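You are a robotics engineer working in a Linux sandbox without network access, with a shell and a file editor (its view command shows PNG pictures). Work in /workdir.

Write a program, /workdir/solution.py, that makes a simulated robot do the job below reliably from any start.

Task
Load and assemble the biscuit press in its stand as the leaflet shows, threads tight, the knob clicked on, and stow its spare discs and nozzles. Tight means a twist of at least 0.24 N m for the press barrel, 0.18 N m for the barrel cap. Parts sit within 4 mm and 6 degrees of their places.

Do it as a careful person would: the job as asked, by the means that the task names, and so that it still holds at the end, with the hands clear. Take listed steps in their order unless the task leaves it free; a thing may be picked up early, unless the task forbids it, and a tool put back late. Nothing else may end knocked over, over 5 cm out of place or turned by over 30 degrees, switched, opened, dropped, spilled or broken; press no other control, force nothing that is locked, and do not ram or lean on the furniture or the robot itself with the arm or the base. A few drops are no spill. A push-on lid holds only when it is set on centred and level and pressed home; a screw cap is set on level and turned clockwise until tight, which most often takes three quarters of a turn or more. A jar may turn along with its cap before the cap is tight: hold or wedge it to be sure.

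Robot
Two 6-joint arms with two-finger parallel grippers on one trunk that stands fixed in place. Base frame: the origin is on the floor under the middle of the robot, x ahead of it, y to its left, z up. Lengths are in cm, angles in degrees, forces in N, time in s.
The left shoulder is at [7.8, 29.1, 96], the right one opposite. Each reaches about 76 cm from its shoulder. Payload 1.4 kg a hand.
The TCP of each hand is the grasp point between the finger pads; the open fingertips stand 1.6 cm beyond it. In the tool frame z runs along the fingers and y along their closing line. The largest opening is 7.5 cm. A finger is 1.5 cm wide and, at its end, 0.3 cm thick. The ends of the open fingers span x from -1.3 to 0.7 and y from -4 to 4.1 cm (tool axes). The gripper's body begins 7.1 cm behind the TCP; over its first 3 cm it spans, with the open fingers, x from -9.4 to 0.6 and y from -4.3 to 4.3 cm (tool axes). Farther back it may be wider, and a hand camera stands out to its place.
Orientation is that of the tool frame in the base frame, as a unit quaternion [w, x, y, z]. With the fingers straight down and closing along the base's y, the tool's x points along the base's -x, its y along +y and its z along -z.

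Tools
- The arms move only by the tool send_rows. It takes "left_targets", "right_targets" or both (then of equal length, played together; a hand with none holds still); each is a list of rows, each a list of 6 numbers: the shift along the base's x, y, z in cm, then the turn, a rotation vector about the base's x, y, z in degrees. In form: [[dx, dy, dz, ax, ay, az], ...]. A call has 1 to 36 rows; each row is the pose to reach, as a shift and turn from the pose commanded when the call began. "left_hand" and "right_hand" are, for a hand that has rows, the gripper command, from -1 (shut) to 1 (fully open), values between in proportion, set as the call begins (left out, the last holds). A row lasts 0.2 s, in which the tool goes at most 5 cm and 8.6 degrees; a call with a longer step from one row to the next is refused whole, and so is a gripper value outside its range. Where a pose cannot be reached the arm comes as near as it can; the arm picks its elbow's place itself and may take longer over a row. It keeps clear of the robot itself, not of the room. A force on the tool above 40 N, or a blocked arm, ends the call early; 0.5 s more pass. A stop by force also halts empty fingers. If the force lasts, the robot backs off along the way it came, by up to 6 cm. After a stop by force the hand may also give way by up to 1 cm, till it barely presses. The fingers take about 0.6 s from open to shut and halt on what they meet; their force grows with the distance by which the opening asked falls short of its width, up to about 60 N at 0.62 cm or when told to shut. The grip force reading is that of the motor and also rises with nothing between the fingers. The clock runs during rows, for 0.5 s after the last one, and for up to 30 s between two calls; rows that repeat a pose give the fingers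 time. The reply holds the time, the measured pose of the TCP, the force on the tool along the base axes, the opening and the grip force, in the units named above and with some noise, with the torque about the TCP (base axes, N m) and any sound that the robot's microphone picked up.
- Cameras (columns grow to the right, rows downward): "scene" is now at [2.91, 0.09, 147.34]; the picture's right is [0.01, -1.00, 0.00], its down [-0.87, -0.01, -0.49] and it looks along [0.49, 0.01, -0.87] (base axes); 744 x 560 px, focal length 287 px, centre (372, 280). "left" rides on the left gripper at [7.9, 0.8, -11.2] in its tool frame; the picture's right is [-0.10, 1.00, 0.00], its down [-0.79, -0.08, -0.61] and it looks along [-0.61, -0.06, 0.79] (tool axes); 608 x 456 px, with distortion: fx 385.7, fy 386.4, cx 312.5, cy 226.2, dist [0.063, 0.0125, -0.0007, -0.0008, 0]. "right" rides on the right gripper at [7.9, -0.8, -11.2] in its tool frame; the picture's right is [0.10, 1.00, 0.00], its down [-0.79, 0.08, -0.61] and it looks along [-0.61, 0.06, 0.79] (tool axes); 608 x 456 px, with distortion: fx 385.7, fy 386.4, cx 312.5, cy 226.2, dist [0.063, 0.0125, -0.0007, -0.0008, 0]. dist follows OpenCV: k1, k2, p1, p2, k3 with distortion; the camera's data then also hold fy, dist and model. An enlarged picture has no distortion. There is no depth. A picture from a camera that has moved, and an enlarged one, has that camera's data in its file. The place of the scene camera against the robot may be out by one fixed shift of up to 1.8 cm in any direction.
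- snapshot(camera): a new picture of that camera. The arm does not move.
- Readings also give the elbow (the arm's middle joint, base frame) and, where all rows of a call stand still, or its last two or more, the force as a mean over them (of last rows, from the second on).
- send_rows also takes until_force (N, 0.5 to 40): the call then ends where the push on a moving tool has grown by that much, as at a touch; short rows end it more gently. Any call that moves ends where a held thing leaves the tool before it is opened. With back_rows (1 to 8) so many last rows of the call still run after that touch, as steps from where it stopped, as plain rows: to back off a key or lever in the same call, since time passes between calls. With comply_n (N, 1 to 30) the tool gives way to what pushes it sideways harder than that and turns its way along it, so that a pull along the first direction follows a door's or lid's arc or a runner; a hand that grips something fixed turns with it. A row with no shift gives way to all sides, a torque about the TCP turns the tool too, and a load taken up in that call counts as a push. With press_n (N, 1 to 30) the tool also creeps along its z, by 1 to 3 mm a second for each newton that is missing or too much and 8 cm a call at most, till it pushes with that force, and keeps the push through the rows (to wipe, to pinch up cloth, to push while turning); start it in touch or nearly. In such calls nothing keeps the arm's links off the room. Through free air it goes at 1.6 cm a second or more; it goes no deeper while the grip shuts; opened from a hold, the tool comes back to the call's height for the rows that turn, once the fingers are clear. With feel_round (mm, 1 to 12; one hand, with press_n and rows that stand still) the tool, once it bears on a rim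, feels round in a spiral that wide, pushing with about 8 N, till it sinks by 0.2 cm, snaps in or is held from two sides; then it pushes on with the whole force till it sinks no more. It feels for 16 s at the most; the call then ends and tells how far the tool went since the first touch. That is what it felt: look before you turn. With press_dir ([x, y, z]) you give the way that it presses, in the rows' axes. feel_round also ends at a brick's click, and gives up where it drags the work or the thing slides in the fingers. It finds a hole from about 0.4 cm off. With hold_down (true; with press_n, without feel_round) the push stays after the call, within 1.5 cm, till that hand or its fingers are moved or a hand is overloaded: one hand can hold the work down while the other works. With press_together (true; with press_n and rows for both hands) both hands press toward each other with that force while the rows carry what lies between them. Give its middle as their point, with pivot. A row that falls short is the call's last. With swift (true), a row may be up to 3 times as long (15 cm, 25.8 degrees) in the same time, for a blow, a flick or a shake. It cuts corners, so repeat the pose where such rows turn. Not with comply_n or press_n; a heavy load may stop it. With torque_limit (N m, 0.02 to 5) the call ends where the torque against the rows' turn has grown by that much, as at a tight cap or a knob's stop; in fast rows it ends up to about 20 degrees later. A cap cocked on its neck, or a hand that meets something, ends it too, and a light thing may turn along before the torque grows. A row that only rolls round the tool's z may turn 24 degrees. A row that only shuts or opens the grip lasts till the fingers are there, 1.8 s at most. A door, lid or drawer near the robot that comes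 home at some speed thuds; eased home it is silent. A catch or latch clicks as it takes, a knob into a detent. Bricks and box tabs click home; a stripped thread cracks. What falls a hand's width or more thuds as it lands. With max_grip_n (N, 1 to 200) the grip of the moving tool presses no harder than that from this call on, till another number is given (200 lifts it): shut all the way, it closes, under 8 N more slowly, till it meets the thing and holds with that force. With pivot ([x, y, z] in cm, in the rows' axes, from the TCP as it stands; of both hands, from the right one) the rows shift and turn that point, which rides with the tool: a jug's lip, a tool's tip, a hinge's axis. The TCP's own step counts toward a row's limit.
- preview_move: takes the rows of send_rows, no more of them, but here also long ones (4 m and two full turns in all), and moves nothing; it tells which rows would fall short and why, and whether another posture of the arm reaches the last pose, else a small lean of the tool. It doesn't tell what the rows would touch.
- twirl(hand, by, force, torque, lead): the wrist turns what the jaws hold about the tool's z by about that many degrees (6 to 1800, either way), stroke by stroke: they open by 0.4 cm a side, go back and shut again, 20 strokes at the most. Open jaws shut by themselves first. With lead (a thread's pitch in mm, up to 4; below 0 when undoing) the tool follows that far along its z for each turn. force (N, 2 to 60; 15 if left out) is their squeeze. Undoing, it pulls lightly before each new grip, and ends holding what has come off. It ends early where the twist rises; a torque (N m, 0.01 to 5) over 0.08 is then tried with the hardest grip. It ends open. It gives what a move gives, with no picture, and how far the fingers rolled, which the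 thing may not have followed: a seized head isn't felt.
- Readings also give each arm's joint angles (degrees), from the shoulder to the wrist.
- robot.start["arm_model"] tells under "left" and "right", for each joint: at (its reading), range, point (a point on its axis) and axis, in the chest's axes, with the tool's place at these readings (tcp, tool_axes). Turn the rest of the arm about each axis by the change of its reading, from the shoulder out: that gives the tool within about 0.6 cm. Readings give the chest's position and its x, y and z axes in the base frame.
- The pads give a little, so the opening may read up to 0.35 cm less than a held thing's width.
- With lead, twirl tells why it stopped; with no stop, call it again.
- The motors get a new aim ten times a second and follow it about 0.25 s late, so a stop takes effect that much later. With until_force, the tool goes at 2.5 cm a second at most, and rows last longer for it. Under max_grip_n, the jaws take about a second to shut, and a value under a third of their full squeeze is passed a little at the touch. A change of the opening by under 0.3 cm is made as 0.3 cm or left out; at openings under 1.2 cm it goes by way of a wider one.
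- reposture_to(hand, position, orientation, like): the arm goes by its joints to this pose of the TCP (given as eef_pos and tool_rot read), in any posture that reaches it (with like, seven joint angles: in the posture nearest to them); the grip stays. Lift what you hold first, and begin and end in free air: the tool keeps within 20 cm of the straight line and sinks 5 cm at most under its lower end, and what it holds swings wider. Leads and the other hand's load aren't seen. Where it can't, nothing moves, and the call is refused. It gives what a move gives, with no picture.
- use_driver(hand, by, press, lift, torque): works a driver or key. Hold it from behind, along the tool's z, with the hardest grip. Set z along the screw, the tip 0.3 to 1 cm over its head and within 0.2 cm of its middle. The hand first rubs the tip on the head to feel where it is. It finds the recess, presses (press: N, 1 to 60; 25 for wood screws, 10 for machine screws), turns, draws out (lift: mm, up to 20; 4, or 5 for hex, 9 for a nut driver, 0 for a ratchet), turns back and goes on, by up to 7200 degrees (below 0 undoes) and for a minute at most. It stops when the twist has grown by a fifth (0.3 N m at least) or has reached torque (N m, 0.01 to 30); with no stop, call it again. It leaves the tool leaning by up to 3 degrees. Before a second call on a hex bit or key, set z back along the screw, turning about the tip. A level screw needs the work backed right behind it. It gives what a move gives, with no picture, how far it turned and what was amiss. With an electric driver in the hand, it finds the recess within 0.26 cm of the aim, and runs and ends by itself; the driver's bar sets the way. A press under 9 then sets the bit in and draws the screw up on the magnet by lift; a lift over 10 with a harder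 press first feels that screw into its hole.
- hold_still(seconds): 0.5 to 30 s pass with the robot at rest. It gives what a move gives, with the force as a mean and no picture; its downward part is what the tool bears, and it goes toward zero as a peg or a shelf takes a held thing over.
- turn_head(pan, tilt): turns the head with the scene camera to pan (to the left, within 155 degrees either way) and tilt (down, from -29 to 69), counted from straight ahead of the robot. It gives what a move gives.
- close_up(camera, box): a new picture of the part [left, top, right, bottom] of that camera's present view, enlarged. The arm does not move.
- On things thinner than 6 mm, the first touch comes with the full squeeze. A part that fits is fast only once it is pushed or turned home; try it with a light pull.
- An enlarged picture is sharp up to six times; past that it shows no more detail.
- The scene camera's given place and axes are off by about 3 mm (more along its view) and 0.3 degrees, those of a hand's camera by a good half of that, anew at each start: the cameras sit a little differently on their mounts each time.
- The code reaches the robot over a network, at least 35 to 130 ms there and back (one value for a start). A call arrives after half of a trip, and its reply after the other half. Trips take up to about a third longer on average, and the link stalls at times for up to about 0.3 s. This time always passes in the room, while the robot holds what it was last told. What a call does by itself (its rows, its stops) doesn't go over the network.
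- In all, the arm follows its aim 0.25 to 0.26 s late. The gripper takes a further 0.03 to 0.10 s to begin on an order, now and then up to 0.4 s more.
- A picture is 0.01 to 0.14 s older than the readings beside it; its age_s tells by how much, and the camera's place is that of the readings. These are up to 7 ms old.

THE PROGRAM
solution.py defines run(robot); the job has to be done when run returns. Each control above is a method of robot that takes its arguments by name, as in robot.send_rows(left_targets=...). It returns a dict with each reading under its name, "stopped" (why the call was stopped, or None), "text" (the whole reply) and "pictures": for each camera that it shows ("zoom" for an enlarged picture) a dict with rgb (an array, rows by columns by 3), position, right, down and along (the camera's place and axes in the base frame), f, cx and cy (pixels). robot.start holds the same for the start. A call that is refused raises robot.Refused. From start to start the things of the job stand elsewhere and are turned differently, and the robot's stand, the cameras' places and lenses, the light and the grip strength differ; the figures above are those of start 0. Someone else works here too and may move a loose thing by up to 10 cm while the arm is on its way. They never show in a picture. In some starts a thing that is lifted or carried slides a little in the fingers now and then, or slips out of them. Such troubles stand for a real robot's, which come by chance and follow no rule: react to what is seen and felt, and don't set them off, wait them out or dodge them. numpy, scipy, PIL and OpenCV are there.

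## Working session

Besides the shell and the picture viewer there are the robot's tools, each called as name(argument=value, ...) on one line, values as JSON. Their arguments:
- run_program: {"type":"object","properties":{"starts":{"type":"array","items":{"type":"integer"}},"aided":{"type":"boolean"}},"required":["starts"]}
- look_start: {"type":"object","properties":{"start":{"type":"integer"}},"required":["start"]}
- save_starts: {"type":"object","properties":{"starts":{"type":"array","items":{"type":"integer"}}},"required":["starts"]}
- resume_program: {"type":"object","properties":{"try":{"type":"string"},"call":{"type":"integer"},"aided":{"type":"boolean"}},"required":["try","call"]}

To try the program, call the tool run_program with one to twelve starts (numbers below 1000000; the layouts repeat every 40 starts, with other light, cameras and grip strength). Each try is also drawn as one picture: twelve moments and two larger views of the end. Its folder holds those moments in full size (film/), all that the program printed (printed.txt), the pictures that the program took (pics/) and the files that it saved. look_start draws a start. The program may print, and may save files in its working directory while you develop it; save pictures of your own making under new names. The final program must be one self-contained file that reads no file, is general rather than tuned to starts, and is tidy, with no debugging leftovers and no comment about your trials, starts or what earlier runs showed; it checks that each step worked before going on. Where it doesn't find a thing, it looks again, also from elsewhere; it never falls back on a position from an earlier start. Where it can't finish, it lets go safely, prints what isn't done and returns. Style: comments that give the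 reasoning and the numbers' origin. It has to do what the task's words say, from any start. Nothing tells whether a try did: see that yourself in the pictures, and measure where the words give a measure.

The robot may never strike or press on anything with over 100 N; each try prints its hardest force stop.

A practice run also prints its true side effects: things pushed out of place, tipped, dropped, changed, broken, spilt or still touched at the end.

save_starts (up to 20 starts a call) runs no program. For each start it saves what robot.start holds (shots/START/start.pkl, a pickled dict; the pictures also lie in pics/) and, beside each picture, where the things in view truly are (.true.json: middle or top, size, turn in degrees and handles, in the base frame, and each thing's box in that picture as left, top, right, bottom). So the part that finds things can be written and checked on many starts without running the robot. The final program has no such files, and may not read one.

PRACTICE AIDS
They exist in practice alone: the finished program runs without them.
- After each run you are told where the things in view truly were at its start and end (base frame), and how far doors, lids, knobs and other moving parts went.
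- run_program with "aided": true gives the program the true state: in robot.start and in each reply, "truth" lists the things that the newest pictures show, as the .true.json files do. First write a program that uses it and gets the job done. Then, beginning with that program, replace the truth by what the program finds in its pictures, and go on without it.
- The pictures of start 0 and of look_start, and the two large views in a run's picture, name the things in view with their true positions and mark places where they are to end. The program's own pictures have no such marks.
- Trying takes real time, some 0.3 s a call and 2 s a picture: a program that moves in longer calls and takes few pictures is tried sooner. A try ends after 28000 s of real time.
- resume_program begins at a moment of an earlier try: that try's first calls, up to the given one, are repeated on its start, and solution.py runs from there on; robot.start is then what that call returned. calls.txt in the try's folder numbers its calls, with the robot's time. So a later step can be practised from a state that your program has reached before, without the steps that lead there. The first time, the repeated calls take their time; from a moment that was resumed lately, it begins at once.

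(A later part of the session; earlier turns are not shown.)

```bash
cd /workdir; cat dev/dbg.py; echo ------; cat dev/exp11.py; echo -----; cat dev/lib.py; echo ----; cat dev/log.sh dev/v.py dev/ed.py; cat /tmp/sq.py
```

```text
# ---- development wrappers ----
import pickle,time,os,traceback,sys,glob
exec(open('/workdir/dev/draw.py').read())
np.set_printoptions(precision=2,suppress=True,linewidth=200)
LOGF=open('dbg.txt','w'); CALLS=[0]; W=[None]; FITS=[]; TIMES={}; T0=time.time()
_print=print
def dbg(*a): _print(f'[{CALLS[0]}]',*a,file=LOGF,flush=True)
_call=Link.call
def call(self,control,**k):
    t0=time.time(); r=_call(self,control,**k); TIMES[control]=TIMES.get(control,np.zeros(2))+(1,time.time()-t0)
    if control!='preview_move': CALLS[0]+=1
    if r.get('stopped') or 'sound' in r.get('text','').lower() or 'hear' in r.get('text','').lower(): dbg('TEXT',control,r.get('stopped'),[l for l in r['text'].split('\n') if not l.startswith(('left_','right_','chest','head','t:'))])
    return r
Link.call=call
def wrapfit(name):
    f=getattr(World,name)
    def g(self,arm,picture,*a,**k):
        del FITS[:]; n=0; r=f(self,arm,picture,*a,**k)
        ft=(TRK[0] if name!='sight_fingers' else FITS[-1]) if FITS else None
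        if ft is not None:
            dbg(' ',name,getattr(ft.body,'name','?'),r,f'sc {ft.score:.2f} '+'/'.join(f'{x.score:.2f}' for x in FITS)+f' col {ft.colour_share(0):.2f} seen {ft.seen:.0f} cam',ft.state[:6],'body',ft.state[6:])
            if name!='sight_fingers':
                cv2.imwrite(f'ov/{CALLS[0]:04d}.png',np.asarray(picture.shot['rgb'])[...,::-1])
                pickle.dump(dict(shot={k:v for k,v in picture.shot.items() if k!='rgb'},hue=self.hues[arm.name],start=ft.start,prior=ft.prior,state=ft.state,score=ft.score,truth=self.link.reading.get('truth'),stand=self.stand.pose,result=(r,ft.body.pose),name=ft.body.name,held=ft.body.held,opening=arm.opening,
                    others=[(getattr(b,'name','hand'),b.pose,b.held) for b in ft.others]),open(f"ov/{CALLS[0]:04d}_{len(picture.__dict__.get('dbgfits',[]))}.pkl",'wb'))
            picture.__dict__.setdefault('dbgfits',[]).append(ft)
            cv2.imwrite(f'ov/{CALLS[0]:04d}_{arm.name[0]}.jpg',overlay(picture.dbgfits,1.5,crop=False)[...,::-1])
        del FITS[:]
        return r
    setattr(World,name,g)
os.makedirs('ov',exist_ok=True)
_refine=Fit.refine
def refine(self):
    _refine(self); FITS.append(self); del FITS[:-40]; return self
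Fit.refine=refine
TRK=[None]; _track=track
def track(*a,**k):
    TRK[0]=_track(*a,**k); return TRK[0]
wrapfit('sight'); wrapfit('sight_fingers'); wrapfit('sight_load')
VERB=[False]; JV=[False]; FOL=open('follows.pkl','wb')
_follow=Arm.follow
def follow(self,path,*a,**k):
    q0=self.joints; d0=self.drag.copy(); r=_follow(self,path,*a,**k)
    pickle.dump(dict(c=CALLS[0],arm=self.name,q0=q0,path=np.array(path),q=self.joints,drag=d0,F=self.read('contact_force'),load=self.load.name if self.load else None),FOL); FOL.flush()
    if VERB[0]: dbg('   follow at',(self.tool()@self.hold)[:3,3] if self.load else apply(self.tool(),TIP),'miss',step_between(self.tool(),self.tool(path[-1])),'F',self.read('contact_force'))
    if JV[0]: dbg('   J want',path[-1]-q0,'miss',path[-1]-self.joints,'drag',self.drag[0],self.drag[1])
    return r
Arm.follow=follow
_settle=Arm.settle
def settle(self,T,point=TIP,*a,**k):
    c=CALLS[0]; _settle(self,T,point,*a,**k); dbg('  settle',CALLS[0]-c,'calls, miss',apply(T,point)-apply(self.tool(),point),step_between(self.tool(),T)[3:])
Arm.settle=settle
_sf=Arm.set_fingers
def sf(self,o,*a,**k):
    _sf(self,o,*a,**k); dbg('  fingers',o,'->',self.opening,self.read('finger_force'))
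Arm.set_fingers=sf
def save(w,tag):
    st=dict(calls=CALLS[0],hues=w.hues,room={k:v for k,v in w.room.__dict__.items() if k not in('parts','busy')},overview=(w.overview.shot,w.overview.table_hue),
        parts={n:{k:(v.name if k=='carrier' and v else v) for k,v in p.__dict__.items() if k in('pose','seat','held','carrier','laid_out','done','not_at')} for n,p in w.parts.items()},
        arms=[{k:(v.name if k=='load' and v else v) for k,v in a.__dict__.items() if k!='link'} for a in w.arms],
        extra={k:v for k,v in w.__dict__.items() if isinstance(v,(int,float,set,bool,np.ndarray))})
    pickle.dump(st,open(f'state_{CALLS[0]}.pkl','wb')); dbg('SAVED',tag)
def restore(cls,robot,path):
    st=pickle.load(open(path,'rb'))
    pics=robot.start.get('pictures',{})
    for n in('left','right'): pics.setdefault(n,st['overview'][0])
    robot.start['pictures']=pics
    for k,v in (('chest position',[0.02,-0.02,96.0]),): robot.start.setdefault(k,v)
    w=cls(robot); w.hues=st['hues']; w.room.__dict__.update(st['room']); w.overview=Picture(*st['overview']); CALLS[0]=st['calls']; w.__dict__.update(st['extra'])
    for n,d in st['parts'].items(): w.parts[n].__dict__.update(d); w.parts[n].carrier=w.parts.get(d.get('carrier'))
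    for a,d in zip(w.arms,st['arms']):
        a.__dict__.update(d); a.load=w.parts[d['load']] if d['load'] else None
    return w

def begin(cls,robot):
    if robot.start['t']>0:
        path=open('/workdir/dev/resume.txt').read().strip(); return restore(cls,robot,glob.glob('/workdir/runs/'+path)[0])
    w=cls(robot); w.survey(); dbg({n:(p.middle.round(1).tolist() if p.pose is not None else None) for n,p in w.parts.items()}); save(w,'survey'); return w
------
def tr(r,names):
    return ' '.join(f"{t['name'][-6:]}{t['centre']}y{t['yaw']:.0f}t{t['tilt']}" for t in r.get('truth',[]) if any(n in t['name'] for n in names))
def wraplog(cls,name,verb=False,show=lambda r:r):
    f=getattr(cls,name)
    def g(self,*a,**k):
        old=VERB[0]; VERB[0]=verb or old; t=time.process_time()
        try: r=f(self,*a,**k)
        finally: VERB[0]=old
        dbg(name,show(r),f'{time.process_time()-t:.1f}s'); return r
    setattr(cls,name,g)
wraplog(Handler,'lower',True); wraplog(Job,'stroke'); wraplog(Job,'turning_range',show=lambda r:(r[0].name,angle(r[1][:3,2],-Z),r[2]))
wraplog(Job,'take',show=lambda r:(r[0].arm.name,round(r[0].cost,1),'tilt',angle((r[0].target@r[0].grip)[:3,2],-Z).round()))
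_bd=Arm.bear_down
def bd(self,path,force,**k):
    r=_bd(self,path,force,**k); dbg('   bear',force,'z',self.tool()[2,3].round(2),'lag',(path[-1]-self.joints)[5].round(2),'F',self.read('contact_force'),'M',self.read('moment')); return r
Arm.bear_down=bd
def print(*a): _print(*a); dbg('PRINT',*a)
wraplog(World,'look_round',show=lambda r:{n[:6]:(p.middle.round().astype(int).tolist() if p.pose is not None else None) for n,p in W[0].parts.items() if p.seat is None}); wraplog(World,'find_missing',show=lambda r:[p.name for p in W[0].missing()]); wraplog(Job,'push_knob')
_co=Job.carry_out
def co(self,step):
    _co(self,step)
    dbg('DONE',step.name,f"t={self.link.reading['t']:.0f}",tr(self.link.reading,[step.name.split()[-1]])); save(self,step.name)
Job.carry_out=co
_ss=Job.sight_seated
def ss(self,arm,picture,part):
    e=part.pose; del FITS[:]; r=_ss(self,arm,picture,part)
    if part.name in('dough','red disc'): cv2.imwrite(f'ov/{CALLS[0]:04d}.png',np.asarray(picture.shot['rgb'])[...,::-1])
    dbg('seated?',part.name,None if r is None else ((apply(r,Z*part.grip)-apply(e,Z*part.grip)),angle(e[:3,2],r[:3,2]).round(1)),np.array([f.score for f in FITS]) if FITS else ''); return r
Job.sight_seated=ss
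_ga=Handler.gauge
def ga(self,arm,below=None):
    r=_ga(self,arm,below); dbg('gauge',arm.load.name,f'{r:.2f}',f'sc {TRK[0].score:.2f} load',(inv(self.stand.pose)@arm.load.pose)[:3,3],tr(self.link.reading,[arm.load.name.split()[-1]]+([below.name] if below else []))); return r
Handler.gauge=ga
_run=run; _Job=Job
def run(robot):
    global Job
    def make(robot):
        w=W[0]=begin(_Job,robot); w.survey=lambda:None; return w
    Job=make
    try: _run(robot)
    except Exception: dbg(traceback.format_exc())
    dbg('TIMES',{k:v.round().tolist() for k,v in TIMES.items()},'cpu',round(time.process_time()),'wall',round(time.time()-T0))
    if W[0]:
        try:
            r=W[0].link.call('snapshot',camera='scene'); cv2.imwrite('end.png',np.asarray(W[0].enlarged(W[0].stand.middle+(4,0,0),(12,16)).shot['rgb'])[...,::-1])
        except Exception: pass
-----
import glob,pickle,sys,time,json
for _f in sorted(glob.glob('/workdir/src/[a-z]_*.py')): exec(compile(open(_f).read(),_f,'exec'))
sys.path.insert(0,'/workdir/dev')
from mont import mont
np.set_printoptions(precision=2,suppress=True,linewidth=200)
exec(open('/workdir/dev/draw.py').read())
class Fake:
    def __init__(s,n): s.start=pickle.load(open(f'/workdir/shots/{n}/start.pkl','rb'))
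def load_log(n): return pickle.load(open(glob.glob(f'/workdir/runs/{n:03d}_*')[0]+'/log.pkl','rb'))
def load_fit(path):
    d=pickle.load(open(path,'rb')); run=path.split('/ov/')[0]; n=int(path.split('/')[-1][:4])
    fs=[f'{run}/ov/{n:04d}.png']
    shot=dict(d['shot'],rgb=cv2.imread(fs[0])[...,::-1].copy()); pic=Picture(shot,d['hue']); pic.pose=d['start'][0]
    def body(nm,T,held):
        b=Body(finger_solids(d['opening']),T) if nm=='hand' else make_parts()[nm]; b.pose=T; b.held=held; return b
    C=np.linalg.inv(d['prior'])
    return d,Fit(pic,body(d['name'],d['start'][1],d['held']),C[6:,6:],[body(*o) for o in d['others']],C[:6,:6])
def layout(n):
    T={}
    for c in ('scene','left','right'):
        for t in json.load(open(f'/workdir/shots/{n}/pics/000_{c}.true.json'))['things']:
            T[(t['name'],tuple(t['centre']))]=t
    return list(T.values())
def stand_of(n):
    t=[t for t in layout(n) if t['name']=='press stand']
    return upright((*t[0]['centre'][:2],73),t[0]['yaw']) if t else None
def from_state(path,n=0):
    j=Job(Fake(n)); st=pickle.load(open(path,'rb')); j.room.__dict__.update(st['room']); j.hues=st['hues']
    for k,d in st['parts'].items(): j.parts[k].__dict__.update(d); j.parts[k].carrier=j.parts.get(d['carrier'])
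    for a,d in zip(j.arms,st['arms']): a.__dict__.update(d); a.load=j.parts[d['load']] if d['load'] else None
    return j
----
#!/bin/bash
# log.sh RUN [from to] : brief or full dbg log
f=$(ls -d /workdir/runs/$(printf %03d $1)_*${S:+start$S} | head -1)/dbg.txt
if [ -z "$2" ]; then grep -v -e '   bear' -e 'follow at' -e '  sight' -e '  settle' -e '  fingers' -e ' J want' -e '^  File' -e '^    ' -e SAVED $f | sed 's/np.float64//g' | cut -c1-220
else awk -F'[][]' -v a=$2 -v b=$3 '($2>=a&&$2<=b)' $f | sed 's/np.float64//g; s/  */ /g' | cut -c1-200; fi
# v.py RUN START COLS WIDTH [png|jpg] ranges... -> view/m.png
import sys,glob
sys.path.insert(0,'/workdir/dev')
from mont import mont
d=glob.glob(f'/workdir/runs/{int(sys.argv[1]):03d}_start{sys.argv[2]}')[0]
fs=sorted(glob.glob(d+'/ov/*.'+sys.argv[5]))
fs=[f for f in fs if any(int(a.split('-')[0])<=int(f.split('/')[-1][:4])<=int(a.split('-')[-1]) for a in sys.argv[6:])]
mont(fs,int(sys.argv[3]),int(sys.argv[4]))
def sub(f,a,b,n=1):
    f=f if '/' in f else __import__('glob').glob(f'/workdir/src/{f}_*.py')[0]
    s=open(f).read(); assert s.count(a)>=1,(f,a); assert n==0 or s.count(a)==1,('many',f,a); open(f,'w').write(s.replace(a,b))
def between(f,a,b,new):
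    f=f if '/' in f else __import__('glob').glob(f'/workdir/src/{f}_*.py')[0]
    s=open(f).read(); i=s.index(a); j=s.index(b,i+1) if b else len(s); open(f,'w').write(s[:i]+new+s[j:])
exec(open('/workdir/dev/lib.py').read())
def stretched(solid, M):
    result = hull(solid.material, solid.corners @ M.T)
    result.lines = [(M @ a, M @ b) for a, b in solid.lines]
    return result
base=[turned("dough", 0, 1.2, 1.66, 1.74, edges="bf",sides=24), turned("dough", 1.2, 3.65, 1.74, edges="f",sides=24), turned("dough", 3.65, 4.85, 1.74, 1.66, edges="ft",sides=24)]
cases=[]
for r in sorted(glob.glob('/workdir/runs/050_*')+glob.glob('/workdir/runs/049_*')):
    for f in sorted(glob.glob(r+'/ov/*.pkl')):
        p=pickle.load(open(f,'rb'))
        if p['name']=='dough' and p['held']: cases.append(f); break
def go(f,dw,bx,bz,show=False):
    d,ft=load_fit(f); hand=[o for o in d['others'] if o[0]=='hand'][0][1]; hold=inv(hand)@d['start'][1]; a=hold[1,:3]
    s=(d['opening']+dw)/3.5; b=np.cross(a,Z)
    M=np.eye(3)-(1-s)*np.outer(a,a)+bx*(1-s)*np.outer(b,b)+bz*(1-s)*np.outer(Z,Z)
    T=d['start'][1]@pose(-Z*2.425*bz*(1-s))
    axes=block_diag(*[hand[:3,:3]]*2)
    g=Fit(ft.picture,Body([stretched(x,M) for x in base],T,True),axes@spread((0.15,0.1,0.1),(0.7,1.5,0.7))@axes.T,ft.others).refine()
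    return g,axes.T@g.state[6:]
for dw,bx,bz in [(0,0,0),(0.08,0,0),(0.16,0,0),(0.24,0,0),(0.08,0.25,0),(0.08,0.5,0),(0.08,0,0.25),(0.08,0.25,0.25),(0.08,0.5,0.5)]:
    R=[go(f,dw,bx,bz) for f in cases]; print(dw,bx,bz,np.mean([g.score for g,_ in R]).round(3),np.array([g.score for g,_ in R]),np.mean([s for _,s in R],0),np.std([s for _,s in R],0)[:3])
```

```bash
cd /workdir; cat dev/exp12.py | head -60; for p in ring "red disc" barrel dough plunger cap knob "blue disc" "yellow disc" "first nozzle" "second nozzle"; do echo -n "$p: "; cat runs/049_*/dbg.txt runs/050_*/dbg.txt | grep "sight_load $p " | sed 's/.* sc \([0-9.]*\) .*/\1/' | sort | awk '{a[NR]=$1} END{print NR, a[1],a[2],a[3],a[4],a[int(NR/10)+1],a[int(NR/2)],a[NR]}'; done; grep -h "TEXT" runs/050_start17/dbg.txt runs/050_start22/dbg.txt | cut -c1-250 | head -20
```

```text
def run(robot):
    np.set_printoptions(precision=2,suppress=True,linewidth=200)
    link=Link(robot); arm=Arm(link,'left'); arm.reset_aim()
    for T in (pose((42,12,98),about(2,20)@DOWN), pose((55,5,98),about(1,-25)@about(2,150)@DOWN)):
        arm.follow([arm.solve(T)])
        for k in range(7):
            r=arm.follow([arm.solve(lifted(arm.tool(),-0.35))]); out=[arm.read('contact_force')[2]]
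            for s in (1,1,2):
                r=link.call('hold_still',seconds=s); out.append(arm.read('contact_force')[2])
            r2=arm.play([arm.aim]*4); out.append(arm.read('contact_force')[2])
            print(np.array(out),[ (k,v) for k,v in r2.items() if 'mean' in k],[ (k,v) for k,v in r.items() if 'mean' in k])
    print([k for k in r]); print([l for l in r['text'].split('\n') if 'force' in l]); print([l for l in r2['text'].split('\n') if 'force' in l])
ring: 31 0.44 0.47 0.48 0.49 0.49 0.60 0.72
red disc: 30 0.46 0.51 0.54 0.56 0.56 0.66 0.76
barrel: 71 0.04 0.24 0.26 0.26 0.28 0.33 0.53
dough: 26 0.24 0.25 0.27 0.31 0.27 0.36 0.58
plunger: 20 0.37 0.39 0.56 0.58 0.56 0.64 0.74
cap: 22 0.41 0.43 0.48 0.52 0.48 0.62 0.73
knob: 32 0.19 0.19 0.20 0.21 0.21 0.28 0.53
blue disc: 19 0.39 0.41 0.42 0.43 0.41 0.50 0.72
yellow disc: 19 0.22 0.23 0.39 0.39 0.23 0.48 0.86
first nozzle: 24 0.22 0.22 0.22 0.22 0.22 0.48 0.65
second nozzle: 18 0.15 0.36 0.39 0.43 0.36 0.55 0.70
[230] TEXT send_rows stopped in row 7 (left hand): the torque grew by the amount asked; the commanded pose is now the measured one ["left joints allow a turn about the tool's z of: [200.0, -40.0]", 'stopped in row 7 (left hand): the torque grew by th
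[248] TEXT send_rows stopped in row 12 (left hand): the held thing left the tool; the commanded pose is now the measured one ["left joints allow a turn about the tool's z of: [100.0, -140.0]", 'stopped in row 12 (left hand): the held thing left the t
[154] TEXT send_rows stopped in row 10 (right hand): the held thing left the tool; the commanded pose is now the measured one ["right joints allow a turn about the tool's z of: [50.0, -190.0]", 'stopped in row 10 (right hand): the held thing left the
[286] TEXT send_rows stopped in row 23 (right hand): the torque grew by the amount asked; the commanded pose is now the measured one ["right joints allow a turn about the tool's z of: [70.0, -160.0]", 'stopped in row 23 (right hand): the torque grew 
[350] TEXT send_rows stopped in row 7 (left hand): the held thing left the tool; the commanded pose is now the measured one ["left joints allow a turn about the tool's z of: [140.0, -100.0]", 'stopped in row 7 (left hand): the held thing left the too
```

```bash
cd /workdir; cat dev/plans.py; ls runs | tail -15; du -sh runs; df -h . | tail -1
```

```text
exec(open('/workdir/dev/lib.py').read())
import os
NAMES={'press stand':'stand','six-sided end ring':'ring','chilled dough roll':'dough','plunger':'plunger','press barrel':'barrel','barrel cap':'cap','plunger knob':'knob','saucer':'saucer','drying block':'drying block'}
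def world(n,err=None):
    if os.path.exists(f'/workdir/surv/{n}.pkl'):
        j=Job(Fake(n)); st=pickle.load(open(f'/workdir/surv/{n}.pkl','rb')); j.room.__dict__.update(st['room']); j.note='real'
        for k,d in st['parts'].items(): j.parts[k].__dict__.update(d); j.parts[k].carrier=j.parts.get(d['carrier'])
        for a in j.arms: a.error[8]=j.room.table-73
        return j
    f=Fake(n); j=Job(f); j.room.table=73.0; noz=['first nozzle','second nozzle']; L=layout(n)
    for t in L:
        nm=NAMES.get(t['name']) or (noz.pop(0) if t['name']=='piping nozzle' and noz else None)
        if not nm: continue
        p=j.parts[nm]; base=upright((*t['centre'][:2],73),t['yaw'])
        if nm=='barrel':
            pic=Picture(f.start['pictures']['scene']); opts=[]
            for by in (0,90,180,270):
                T=base@upright((0,0,0),by)@p.laid_out; T[:2,3]+=np.array(t['centre'][:2])-apply(T,Z*5)[:2]
                opts.append((Fit(pic,Body(p.solids,T),lying(1.5,3),[]).slide(2.5).refine().score,by,T))
            sc,by,p.pose=max(opts,key=lambda o:o[0]); j.note=f'[by{by} {sc:.2f}]'
        elif nm=='dough': p.pose=base@p.laid_out
        else: p.pose=base
    r=j.parts['drying block']
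    if r.pose is not None:
        j.parts['red disc'].pose=r.pose@pose((*PEDESTAL,2.2)); j.parts['blue disc'].pose=r.pose@on_edge(*BLOCK_SLOTS[0],1.2); j.parts['yellow disc'].pose=r.pose@on_edge(*BLOCK_SLOTS[1],1.2)
    j.overview=Picture(f.start['pictures']['scene']); chart_table(j.room,j.overview,j.room.bodies())
    j.room.bare=np.maximum(j.room.bare,np.where((np.arange(190)[:,None]*.5+5<45)&(np.arange(190)[:,None]*.5+5>20)&(np.abs(np.arange(320)*.5-75)<36),6,0))
    if err is not None:
        for a in j.arms: a.error[:6]=err.normal(0,2,6)
    return j
BY=0
def dry(j,out):
    for step in STEPS:
        p=j.parts[step.name]
        if p.pose is None: out.append(f'{step.name[:4]}:?'); continue
        got=[]
        def pick(part,g): got.append(g); part.carrier=None
        def set_down(arm,t): p.pose=t
        j.pick,j.set_down=pick,set_down
        try: j.take(step,p); out.append(f"{step.name[:4]}:"+'+'.join(f'{g.arm.name[0]}{g.cost:.0f}'+(f'R{angle(g.grip[:3,2],-Z):.0f}' if step.seat[2,2]<.5 and g.width>1 else '') for g in got))
        except Failure as e: out.append(f'{step.name[:4]}:FAIL')
        p.seat=step.seat; j.move_with_stand()
        try:
            if step.twist: a,g,l=j.turning_range(p,p.pose); out.append(f'({a.name[0]}{l:.0f})')
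            if step.click: h,g,pu,k=j.share_out(); out.append(f'({h.name[0]})')
        except Failure as e: out.append('(FAIL)')
if __name__=='__main__':
    for n in (map(int,sys.argv[1:]) if sys.argv[1:] else range(40)):
        t0=time.time(); j=world(n); out=[]
        if j.stand.pose is None: print(n,'no stand'); continue
        dry(j,out); print(n,getattr(j,'note',''),' '.join(o.split(':')[-1] if 'FAIL' not in o and '?' not in o else o for o in out),f'{time.time()-t0:.0f}s',flush=True)
047_start19
048_start7
049_start19
049_start2
049_start3
049_start38
049_start4
049_start8
050_start0
050_start17
050_start19
050_start22
050_start31
050_start38
051_start31
3.2G	runs
/dev/vda        252G  4.9G   77G   6% /
```

```bash
cd /workdir; grep -H "sight_load knob" runs/050_*/dbg.txt | sed 's/  */ /g; s/cam \[.*\] body//' | cut -c1-150; cat dev/zoomfit.py; cat dev/ins.py
```

```text
runs/050_start0/dbg.txt:[423] sight_load knob True sc 0.39 0.30/0.39 col 0.63 seen 11  [-0.24 -0.2 0.04 -6.18 8.16 -0.15]
runs/050_start0/dbg.txt:[426] sight_load knob True sc 0.48 0.48/0.48 col 0.65 seen 11  [-0. -0. 0.02 -0.12 0.23 -0. ]
runs/050_start0/dbg.txt:[446] sight_load knob True sc 0.50 0.50/0.50 col 0.66 seen 11  [-0.01 -0.01 -0. -0.18 0.29 -0.01]
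runs/050_start19/dbg.txt:[421] sight_load knob True sc 0.26 0.26/0.27 col 0.57 seen 11  [-0.01 0.01 -0.08 0.77 -0.65 0.01]
runs/050_start19/dbg.txt:[425] sight_load knob True sc 0.32 0.32/0.34 col 0.50 seen 11  [ 0.02 0.02 -0.03 0.6 -0.54 -0.01]
runs/050_start19/dbg.txt:[435] sight_load knob True sc 0.35 0.35/0.37 col 0.52 seen 11  [ 0.02 0.02 -0.01 0.44 -0.42 -0. ]
runs/050_start31/dbg.txt:[411] sight_load knob True sc 0.51 0.51/0.52 col 0.89 seen 13  [ 0.01 -0. 0.03 -0.29 -0.03 -0. ]
runs/050_start31/dbg.txt:[414] sight_load knob True sc 0.53 0.53/0.53 col 0.87 seen 13  [-0. -0.01 0.02 -0.13 -0.15 -0. ]
runs/050_start31/dbg.txt:[427] sight_load knob True sc 0.52 0.52/0.52 col 0.87 seen 13  [ 0. -0.01 0.01 -0.23 -0. -0. ]
runs/050_start31/dbg.txt:[460] sight_load knob False sc 0.19 0.19/0.20 col 0.74 seen 20  [-0.04 0.06 0.04 0.65 -2.3 0.02]
runs/050_start31/dbg.txt:[464] sight_load knob True sc 0.28 0.22/0.28 col 0.84 seen 18  [ 0.81 -0.09 -0.27 3.02 -9.56 0.4 ]
runs/050_start31/dbg.txt:[466] sight_load knob True sc 0.22 0.22/0.25 col 0.86 seen 18  [ 0.08 0.03 -0.03 0.18 -0.28 0.01]
runs/050_start31/dbg.txt:[477] sight_load knob True sc 0.30 0.25/0.30 col 0.86 seen 20  [ 0.73 0.33 0.84 -3.03 -0.14 0.03]
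runs/050_start31/dbg.txt:[480] sight_load knob True sc 0.28 0.18/0.28 col 0.84 seen 19  [-0.75 -0.11 -0.3 0.25 5.34 -0.02]
runs/050_start31/dbg.txt:[483] sight_load knob True sc 0.26 0.20/0.26 col 0.84 seen 20  [-0.31 -0.43 -0.11 -3.91 3.3 0.22]
runs/050_start31/dbg.txt:[487] sight_load knob True sc 0.25 0.25/0.29 col 0.81 seen 20  [-0.07 -0.05 -0.15 -0.56 0.9 0.05]
runs/050_start31/dbg.txt:[497] sight_load knob False sc 0.21 0.21/0.23 col 0.80 seen 20  [ 0.08 0.03 0.03 0.01 -0.67 -0.03]
# zoomfit.py NAME HELD(0/1/2=any) N RUNGLOB... : enlarged crops of fits, redone with the present code
exec(open('/workdir/dev/lib.py').read())
def fits_of(name,held,globs):
    out=[]
    for a in globs:
        for f in sorted(glob.glob(f'/workdir/runs/{a}*/ov/*.pkl')):
            p=pickle.load(open(f,'rb'))
            if name in p['name'] and (held==2 or p['held']==held): out.append(f)
    return out
def crop(ft,size=330,dots=True,text=''):
    pic=ft.picture; px=pic.project(apply(ft.placed()[0][1],ft.body.corners)); c=(px.min(0)+px.max(0))/2; h=np.ptp(px,axis=0).max()*0.62
    s=size/(2*h); M=np.array([[s,0,size/2-s*c[0]],[0,s,size/2-s*c[1]]])
    im=cv2.warpAffine(np.asarray(pic.shot['rgb']),M,(size,size),flags=cv2.INTER_CUBIC)
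    if dots:
        o=Outline(pic,ft.placed())
        for p in o.pixels: cv2.circle(im,tuple((M@np.r_[p,1]).round().astype(int)),1,(255,0,255),-1)
    cv2.putText(im,text,(2,12),0,0.45,(255,255,0)); return im
def sheet(ims,cols):
    ims=ims+[ims[0]*0]*(-len(ims)%cols); cv2.imwrite('/workdir/view/m.png',np.vstack([np.hstack(ims[i:i+cols]) for i in range(0,len(ims),cols)])[...,::-1])
if __name__=='__main__':
    fs=fits_of(sys.argv[1],int(sys.argv[2]),sys.argv[4:]); n=int(sys.argv[3]); ims=[]
    for f in [fs[i] for i in np.linspace(0,len(fs)-1,min(n,len(fs))).astype(int)]:
        d,ft=load_fit(f); ft.slide(0.6).refine(); ims.append(crop(ft,text=f"{f.split('/')[-3][-7:]} {f[-10:-6]} {ft.score:.2f}"))
    sheet(ims,5)
# ins.py PART RUNGLOB... : believed vs true offset of a held part from its receiver at the last look before lowering
exec(open('/workdir/dev/lib.py').read())
import re,os
name=sys.argv[1]
TN={'barrel':'press barrel','cap':'barrel cap','knob':'plunger knob','plunger':'plunger','dough':'chilled dough roll','ring':'six-sided end ring','first nozzle':'piping nozzle','second nozzle':'piping nozzle','red disc':'pattern disc'}
REC={'knob':'plunger','cap':'plunger','plunger':'barrel','dough':'barrel','barrel':'ring','red disc':'ring'}
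P=make_parts()
for a in sys.argv[2:]:
  for d in sorted(glob.glob(f'/workdir/runs/{a}*')):
    if not os.path.exists(d+'/dbg.txt'): continue
    lows=[(int(m[1]),float(m[2])) for m in re.finditer(r'\[(\d+)\] lower (-?[\d.]+)',open(d+'/dbg.txt').read())]
    fs=sorted(glob.glob(d+'/ov/*.pkl')); rows={}
    for f in fs:
        p=pickle.load(open(f,'rb')); c=int(f.split('/')[-1][:4])
        if p['name']!=name or not p['held'] or not p['truth']: continue
        mid=apply(p['result'][1],Z*P[name].height/2)
        st=[t for t in p['truth'] if t['name']=='press stand']
        ts=[t for t in p['truth'] if t['name']==TN[name]]
        if not ts: continue
        t=min(ts,key=lambda t:norm(np.array(t['centre'])-mid))
        if name in REC:
            r=[t for t in p['truth'] if t['name']==TN[REC[name]]]; o=[o for o in p['others'] if o[0]==REC[name]]
            if not r or not o: continue
            b=apply(o[0][1],Z*P[REC[name]].height/2); tr=np.array(r[0]['centre'])
        else:
            if not st: continue
            b=apply(p['stand'],Z*1.9); tr=np.array(st[0]['centre'])
        if norm((mid-b)[:2])>(1.5 if name in REC else 12): continue
        nxt=[l for l in lows if l[0]>c]
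        if not nxt: continue
        al=np.array(p['shot']['along']); h=unit(al*(1,1,0)); e=(mid-b)-(np.array(t['centre'])-tr)
        rows[nxt[0]]=f"{d[-11:]} {c:4d} sc {p['score']:.2f} camtilt {angle(al,-Z):3.0f} err along {e@h:5.2f} across {e@np.cross(Z,h):5.2f} z {e[2]:5.2f} tilt true {t['tilt']} bel {angle(p['result'][1][:3,2],Z):.1f} | lower {nxt[0][0]-c} calls left {nxt[0][1]:.2f}"
    for r in rows.values(): print(r)
```

```bash
cd /workdir; python3 dev/zoomfit.py knob 1 15 049 050; python3 dev/ins.py knob 049 050
```

```text
049_start19  409 sc 0.22 camtilt   7 err along  0.10 across  0.05 z -0.05 tilt true 1 bel 0.8 | lower 9 calls left -0.09
/049_start2  430 sc 0.35 camtilt  21 err along -0.04 across  0.12 z -0.08 tilt true 1 bel 1.0 | lower 11 calls left 0.05
/049_start3  555 sc 0.38 camtilt  11 err along -0.14 across -0.00 z  0.01 tilt true 6 bel 0.8 | lower 16 calls left -0.15
049_start38  552 sc 0.22 camtilt  70 err along -0.14 across -0.07 z -0.02 tilt true 4 bel 0.3 | lower 30 calls left 0.30
049_start38  740 sc 0.24 camtilt  76 err along  0.02 across -0.07 z -0.06 tilt true 5 bel 0.8 | lower 14 calls left 0.24
/049_start4  416 sc 0.38 camtilt  34 err along -0.12 across  0.06 z  0.09 tilt true 2 bel 1.0 | lower 8 calls left -0.03
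/049_start8  386 sc 0.20 camtilt  60 err along  0.02 across  0.01 z -0.10 tilt true 2 bel 0.3 | lower 8 calls left -0.08
/050_start0  426 sc 0.48 camtilt  11 err along  0.03 across -0.14 z  0.09 tilt true 10 bel 0.3 | lower 19 calls left -0.07
/050_start0  446 sc 0.50 camtilt  11 err along -0.08 across -0.01 z -0.29 tilt true 9 bel 0.7 | lower 23 calls left 0.27
050_start19  425 sc 0.32 camtilt  12 err along  0.06 across  0.17 z -0.02 tilt true 2 bel 1.0 | lower 9 calls left -0.16
050_start19  435 sc 0.35 camtilt  11 err along -0.02 across  0.06 z  0.00 tilt true 2 bel 0.6 | lower 23 calls left 0.33
050_start31  414 sc 0.53 camtilt  30 err along -0.10 across  0.16 z  0.07 tilt true 1 bel 0.3 | lower 12 calls left -0.09
050_start31  466 sc 0.22 camtilt  43 err along  0.05 across -0.12 z -0.68 tilt true 40 bel 0.8 | lower 10 calls left -0.05
050_start31  487 sc 0.25 camtilt  51 err along -0.05 across -0.11 z -0.35 tilt true 30 bel 0.8 | lower 9 calls left -0.05
050_start31  497 sc 0.21 camtilt  52 err along  0.06 across -0.09 z -1.18 tilt true 29 bel 0.5 | lower 26 calls left 0.23
```

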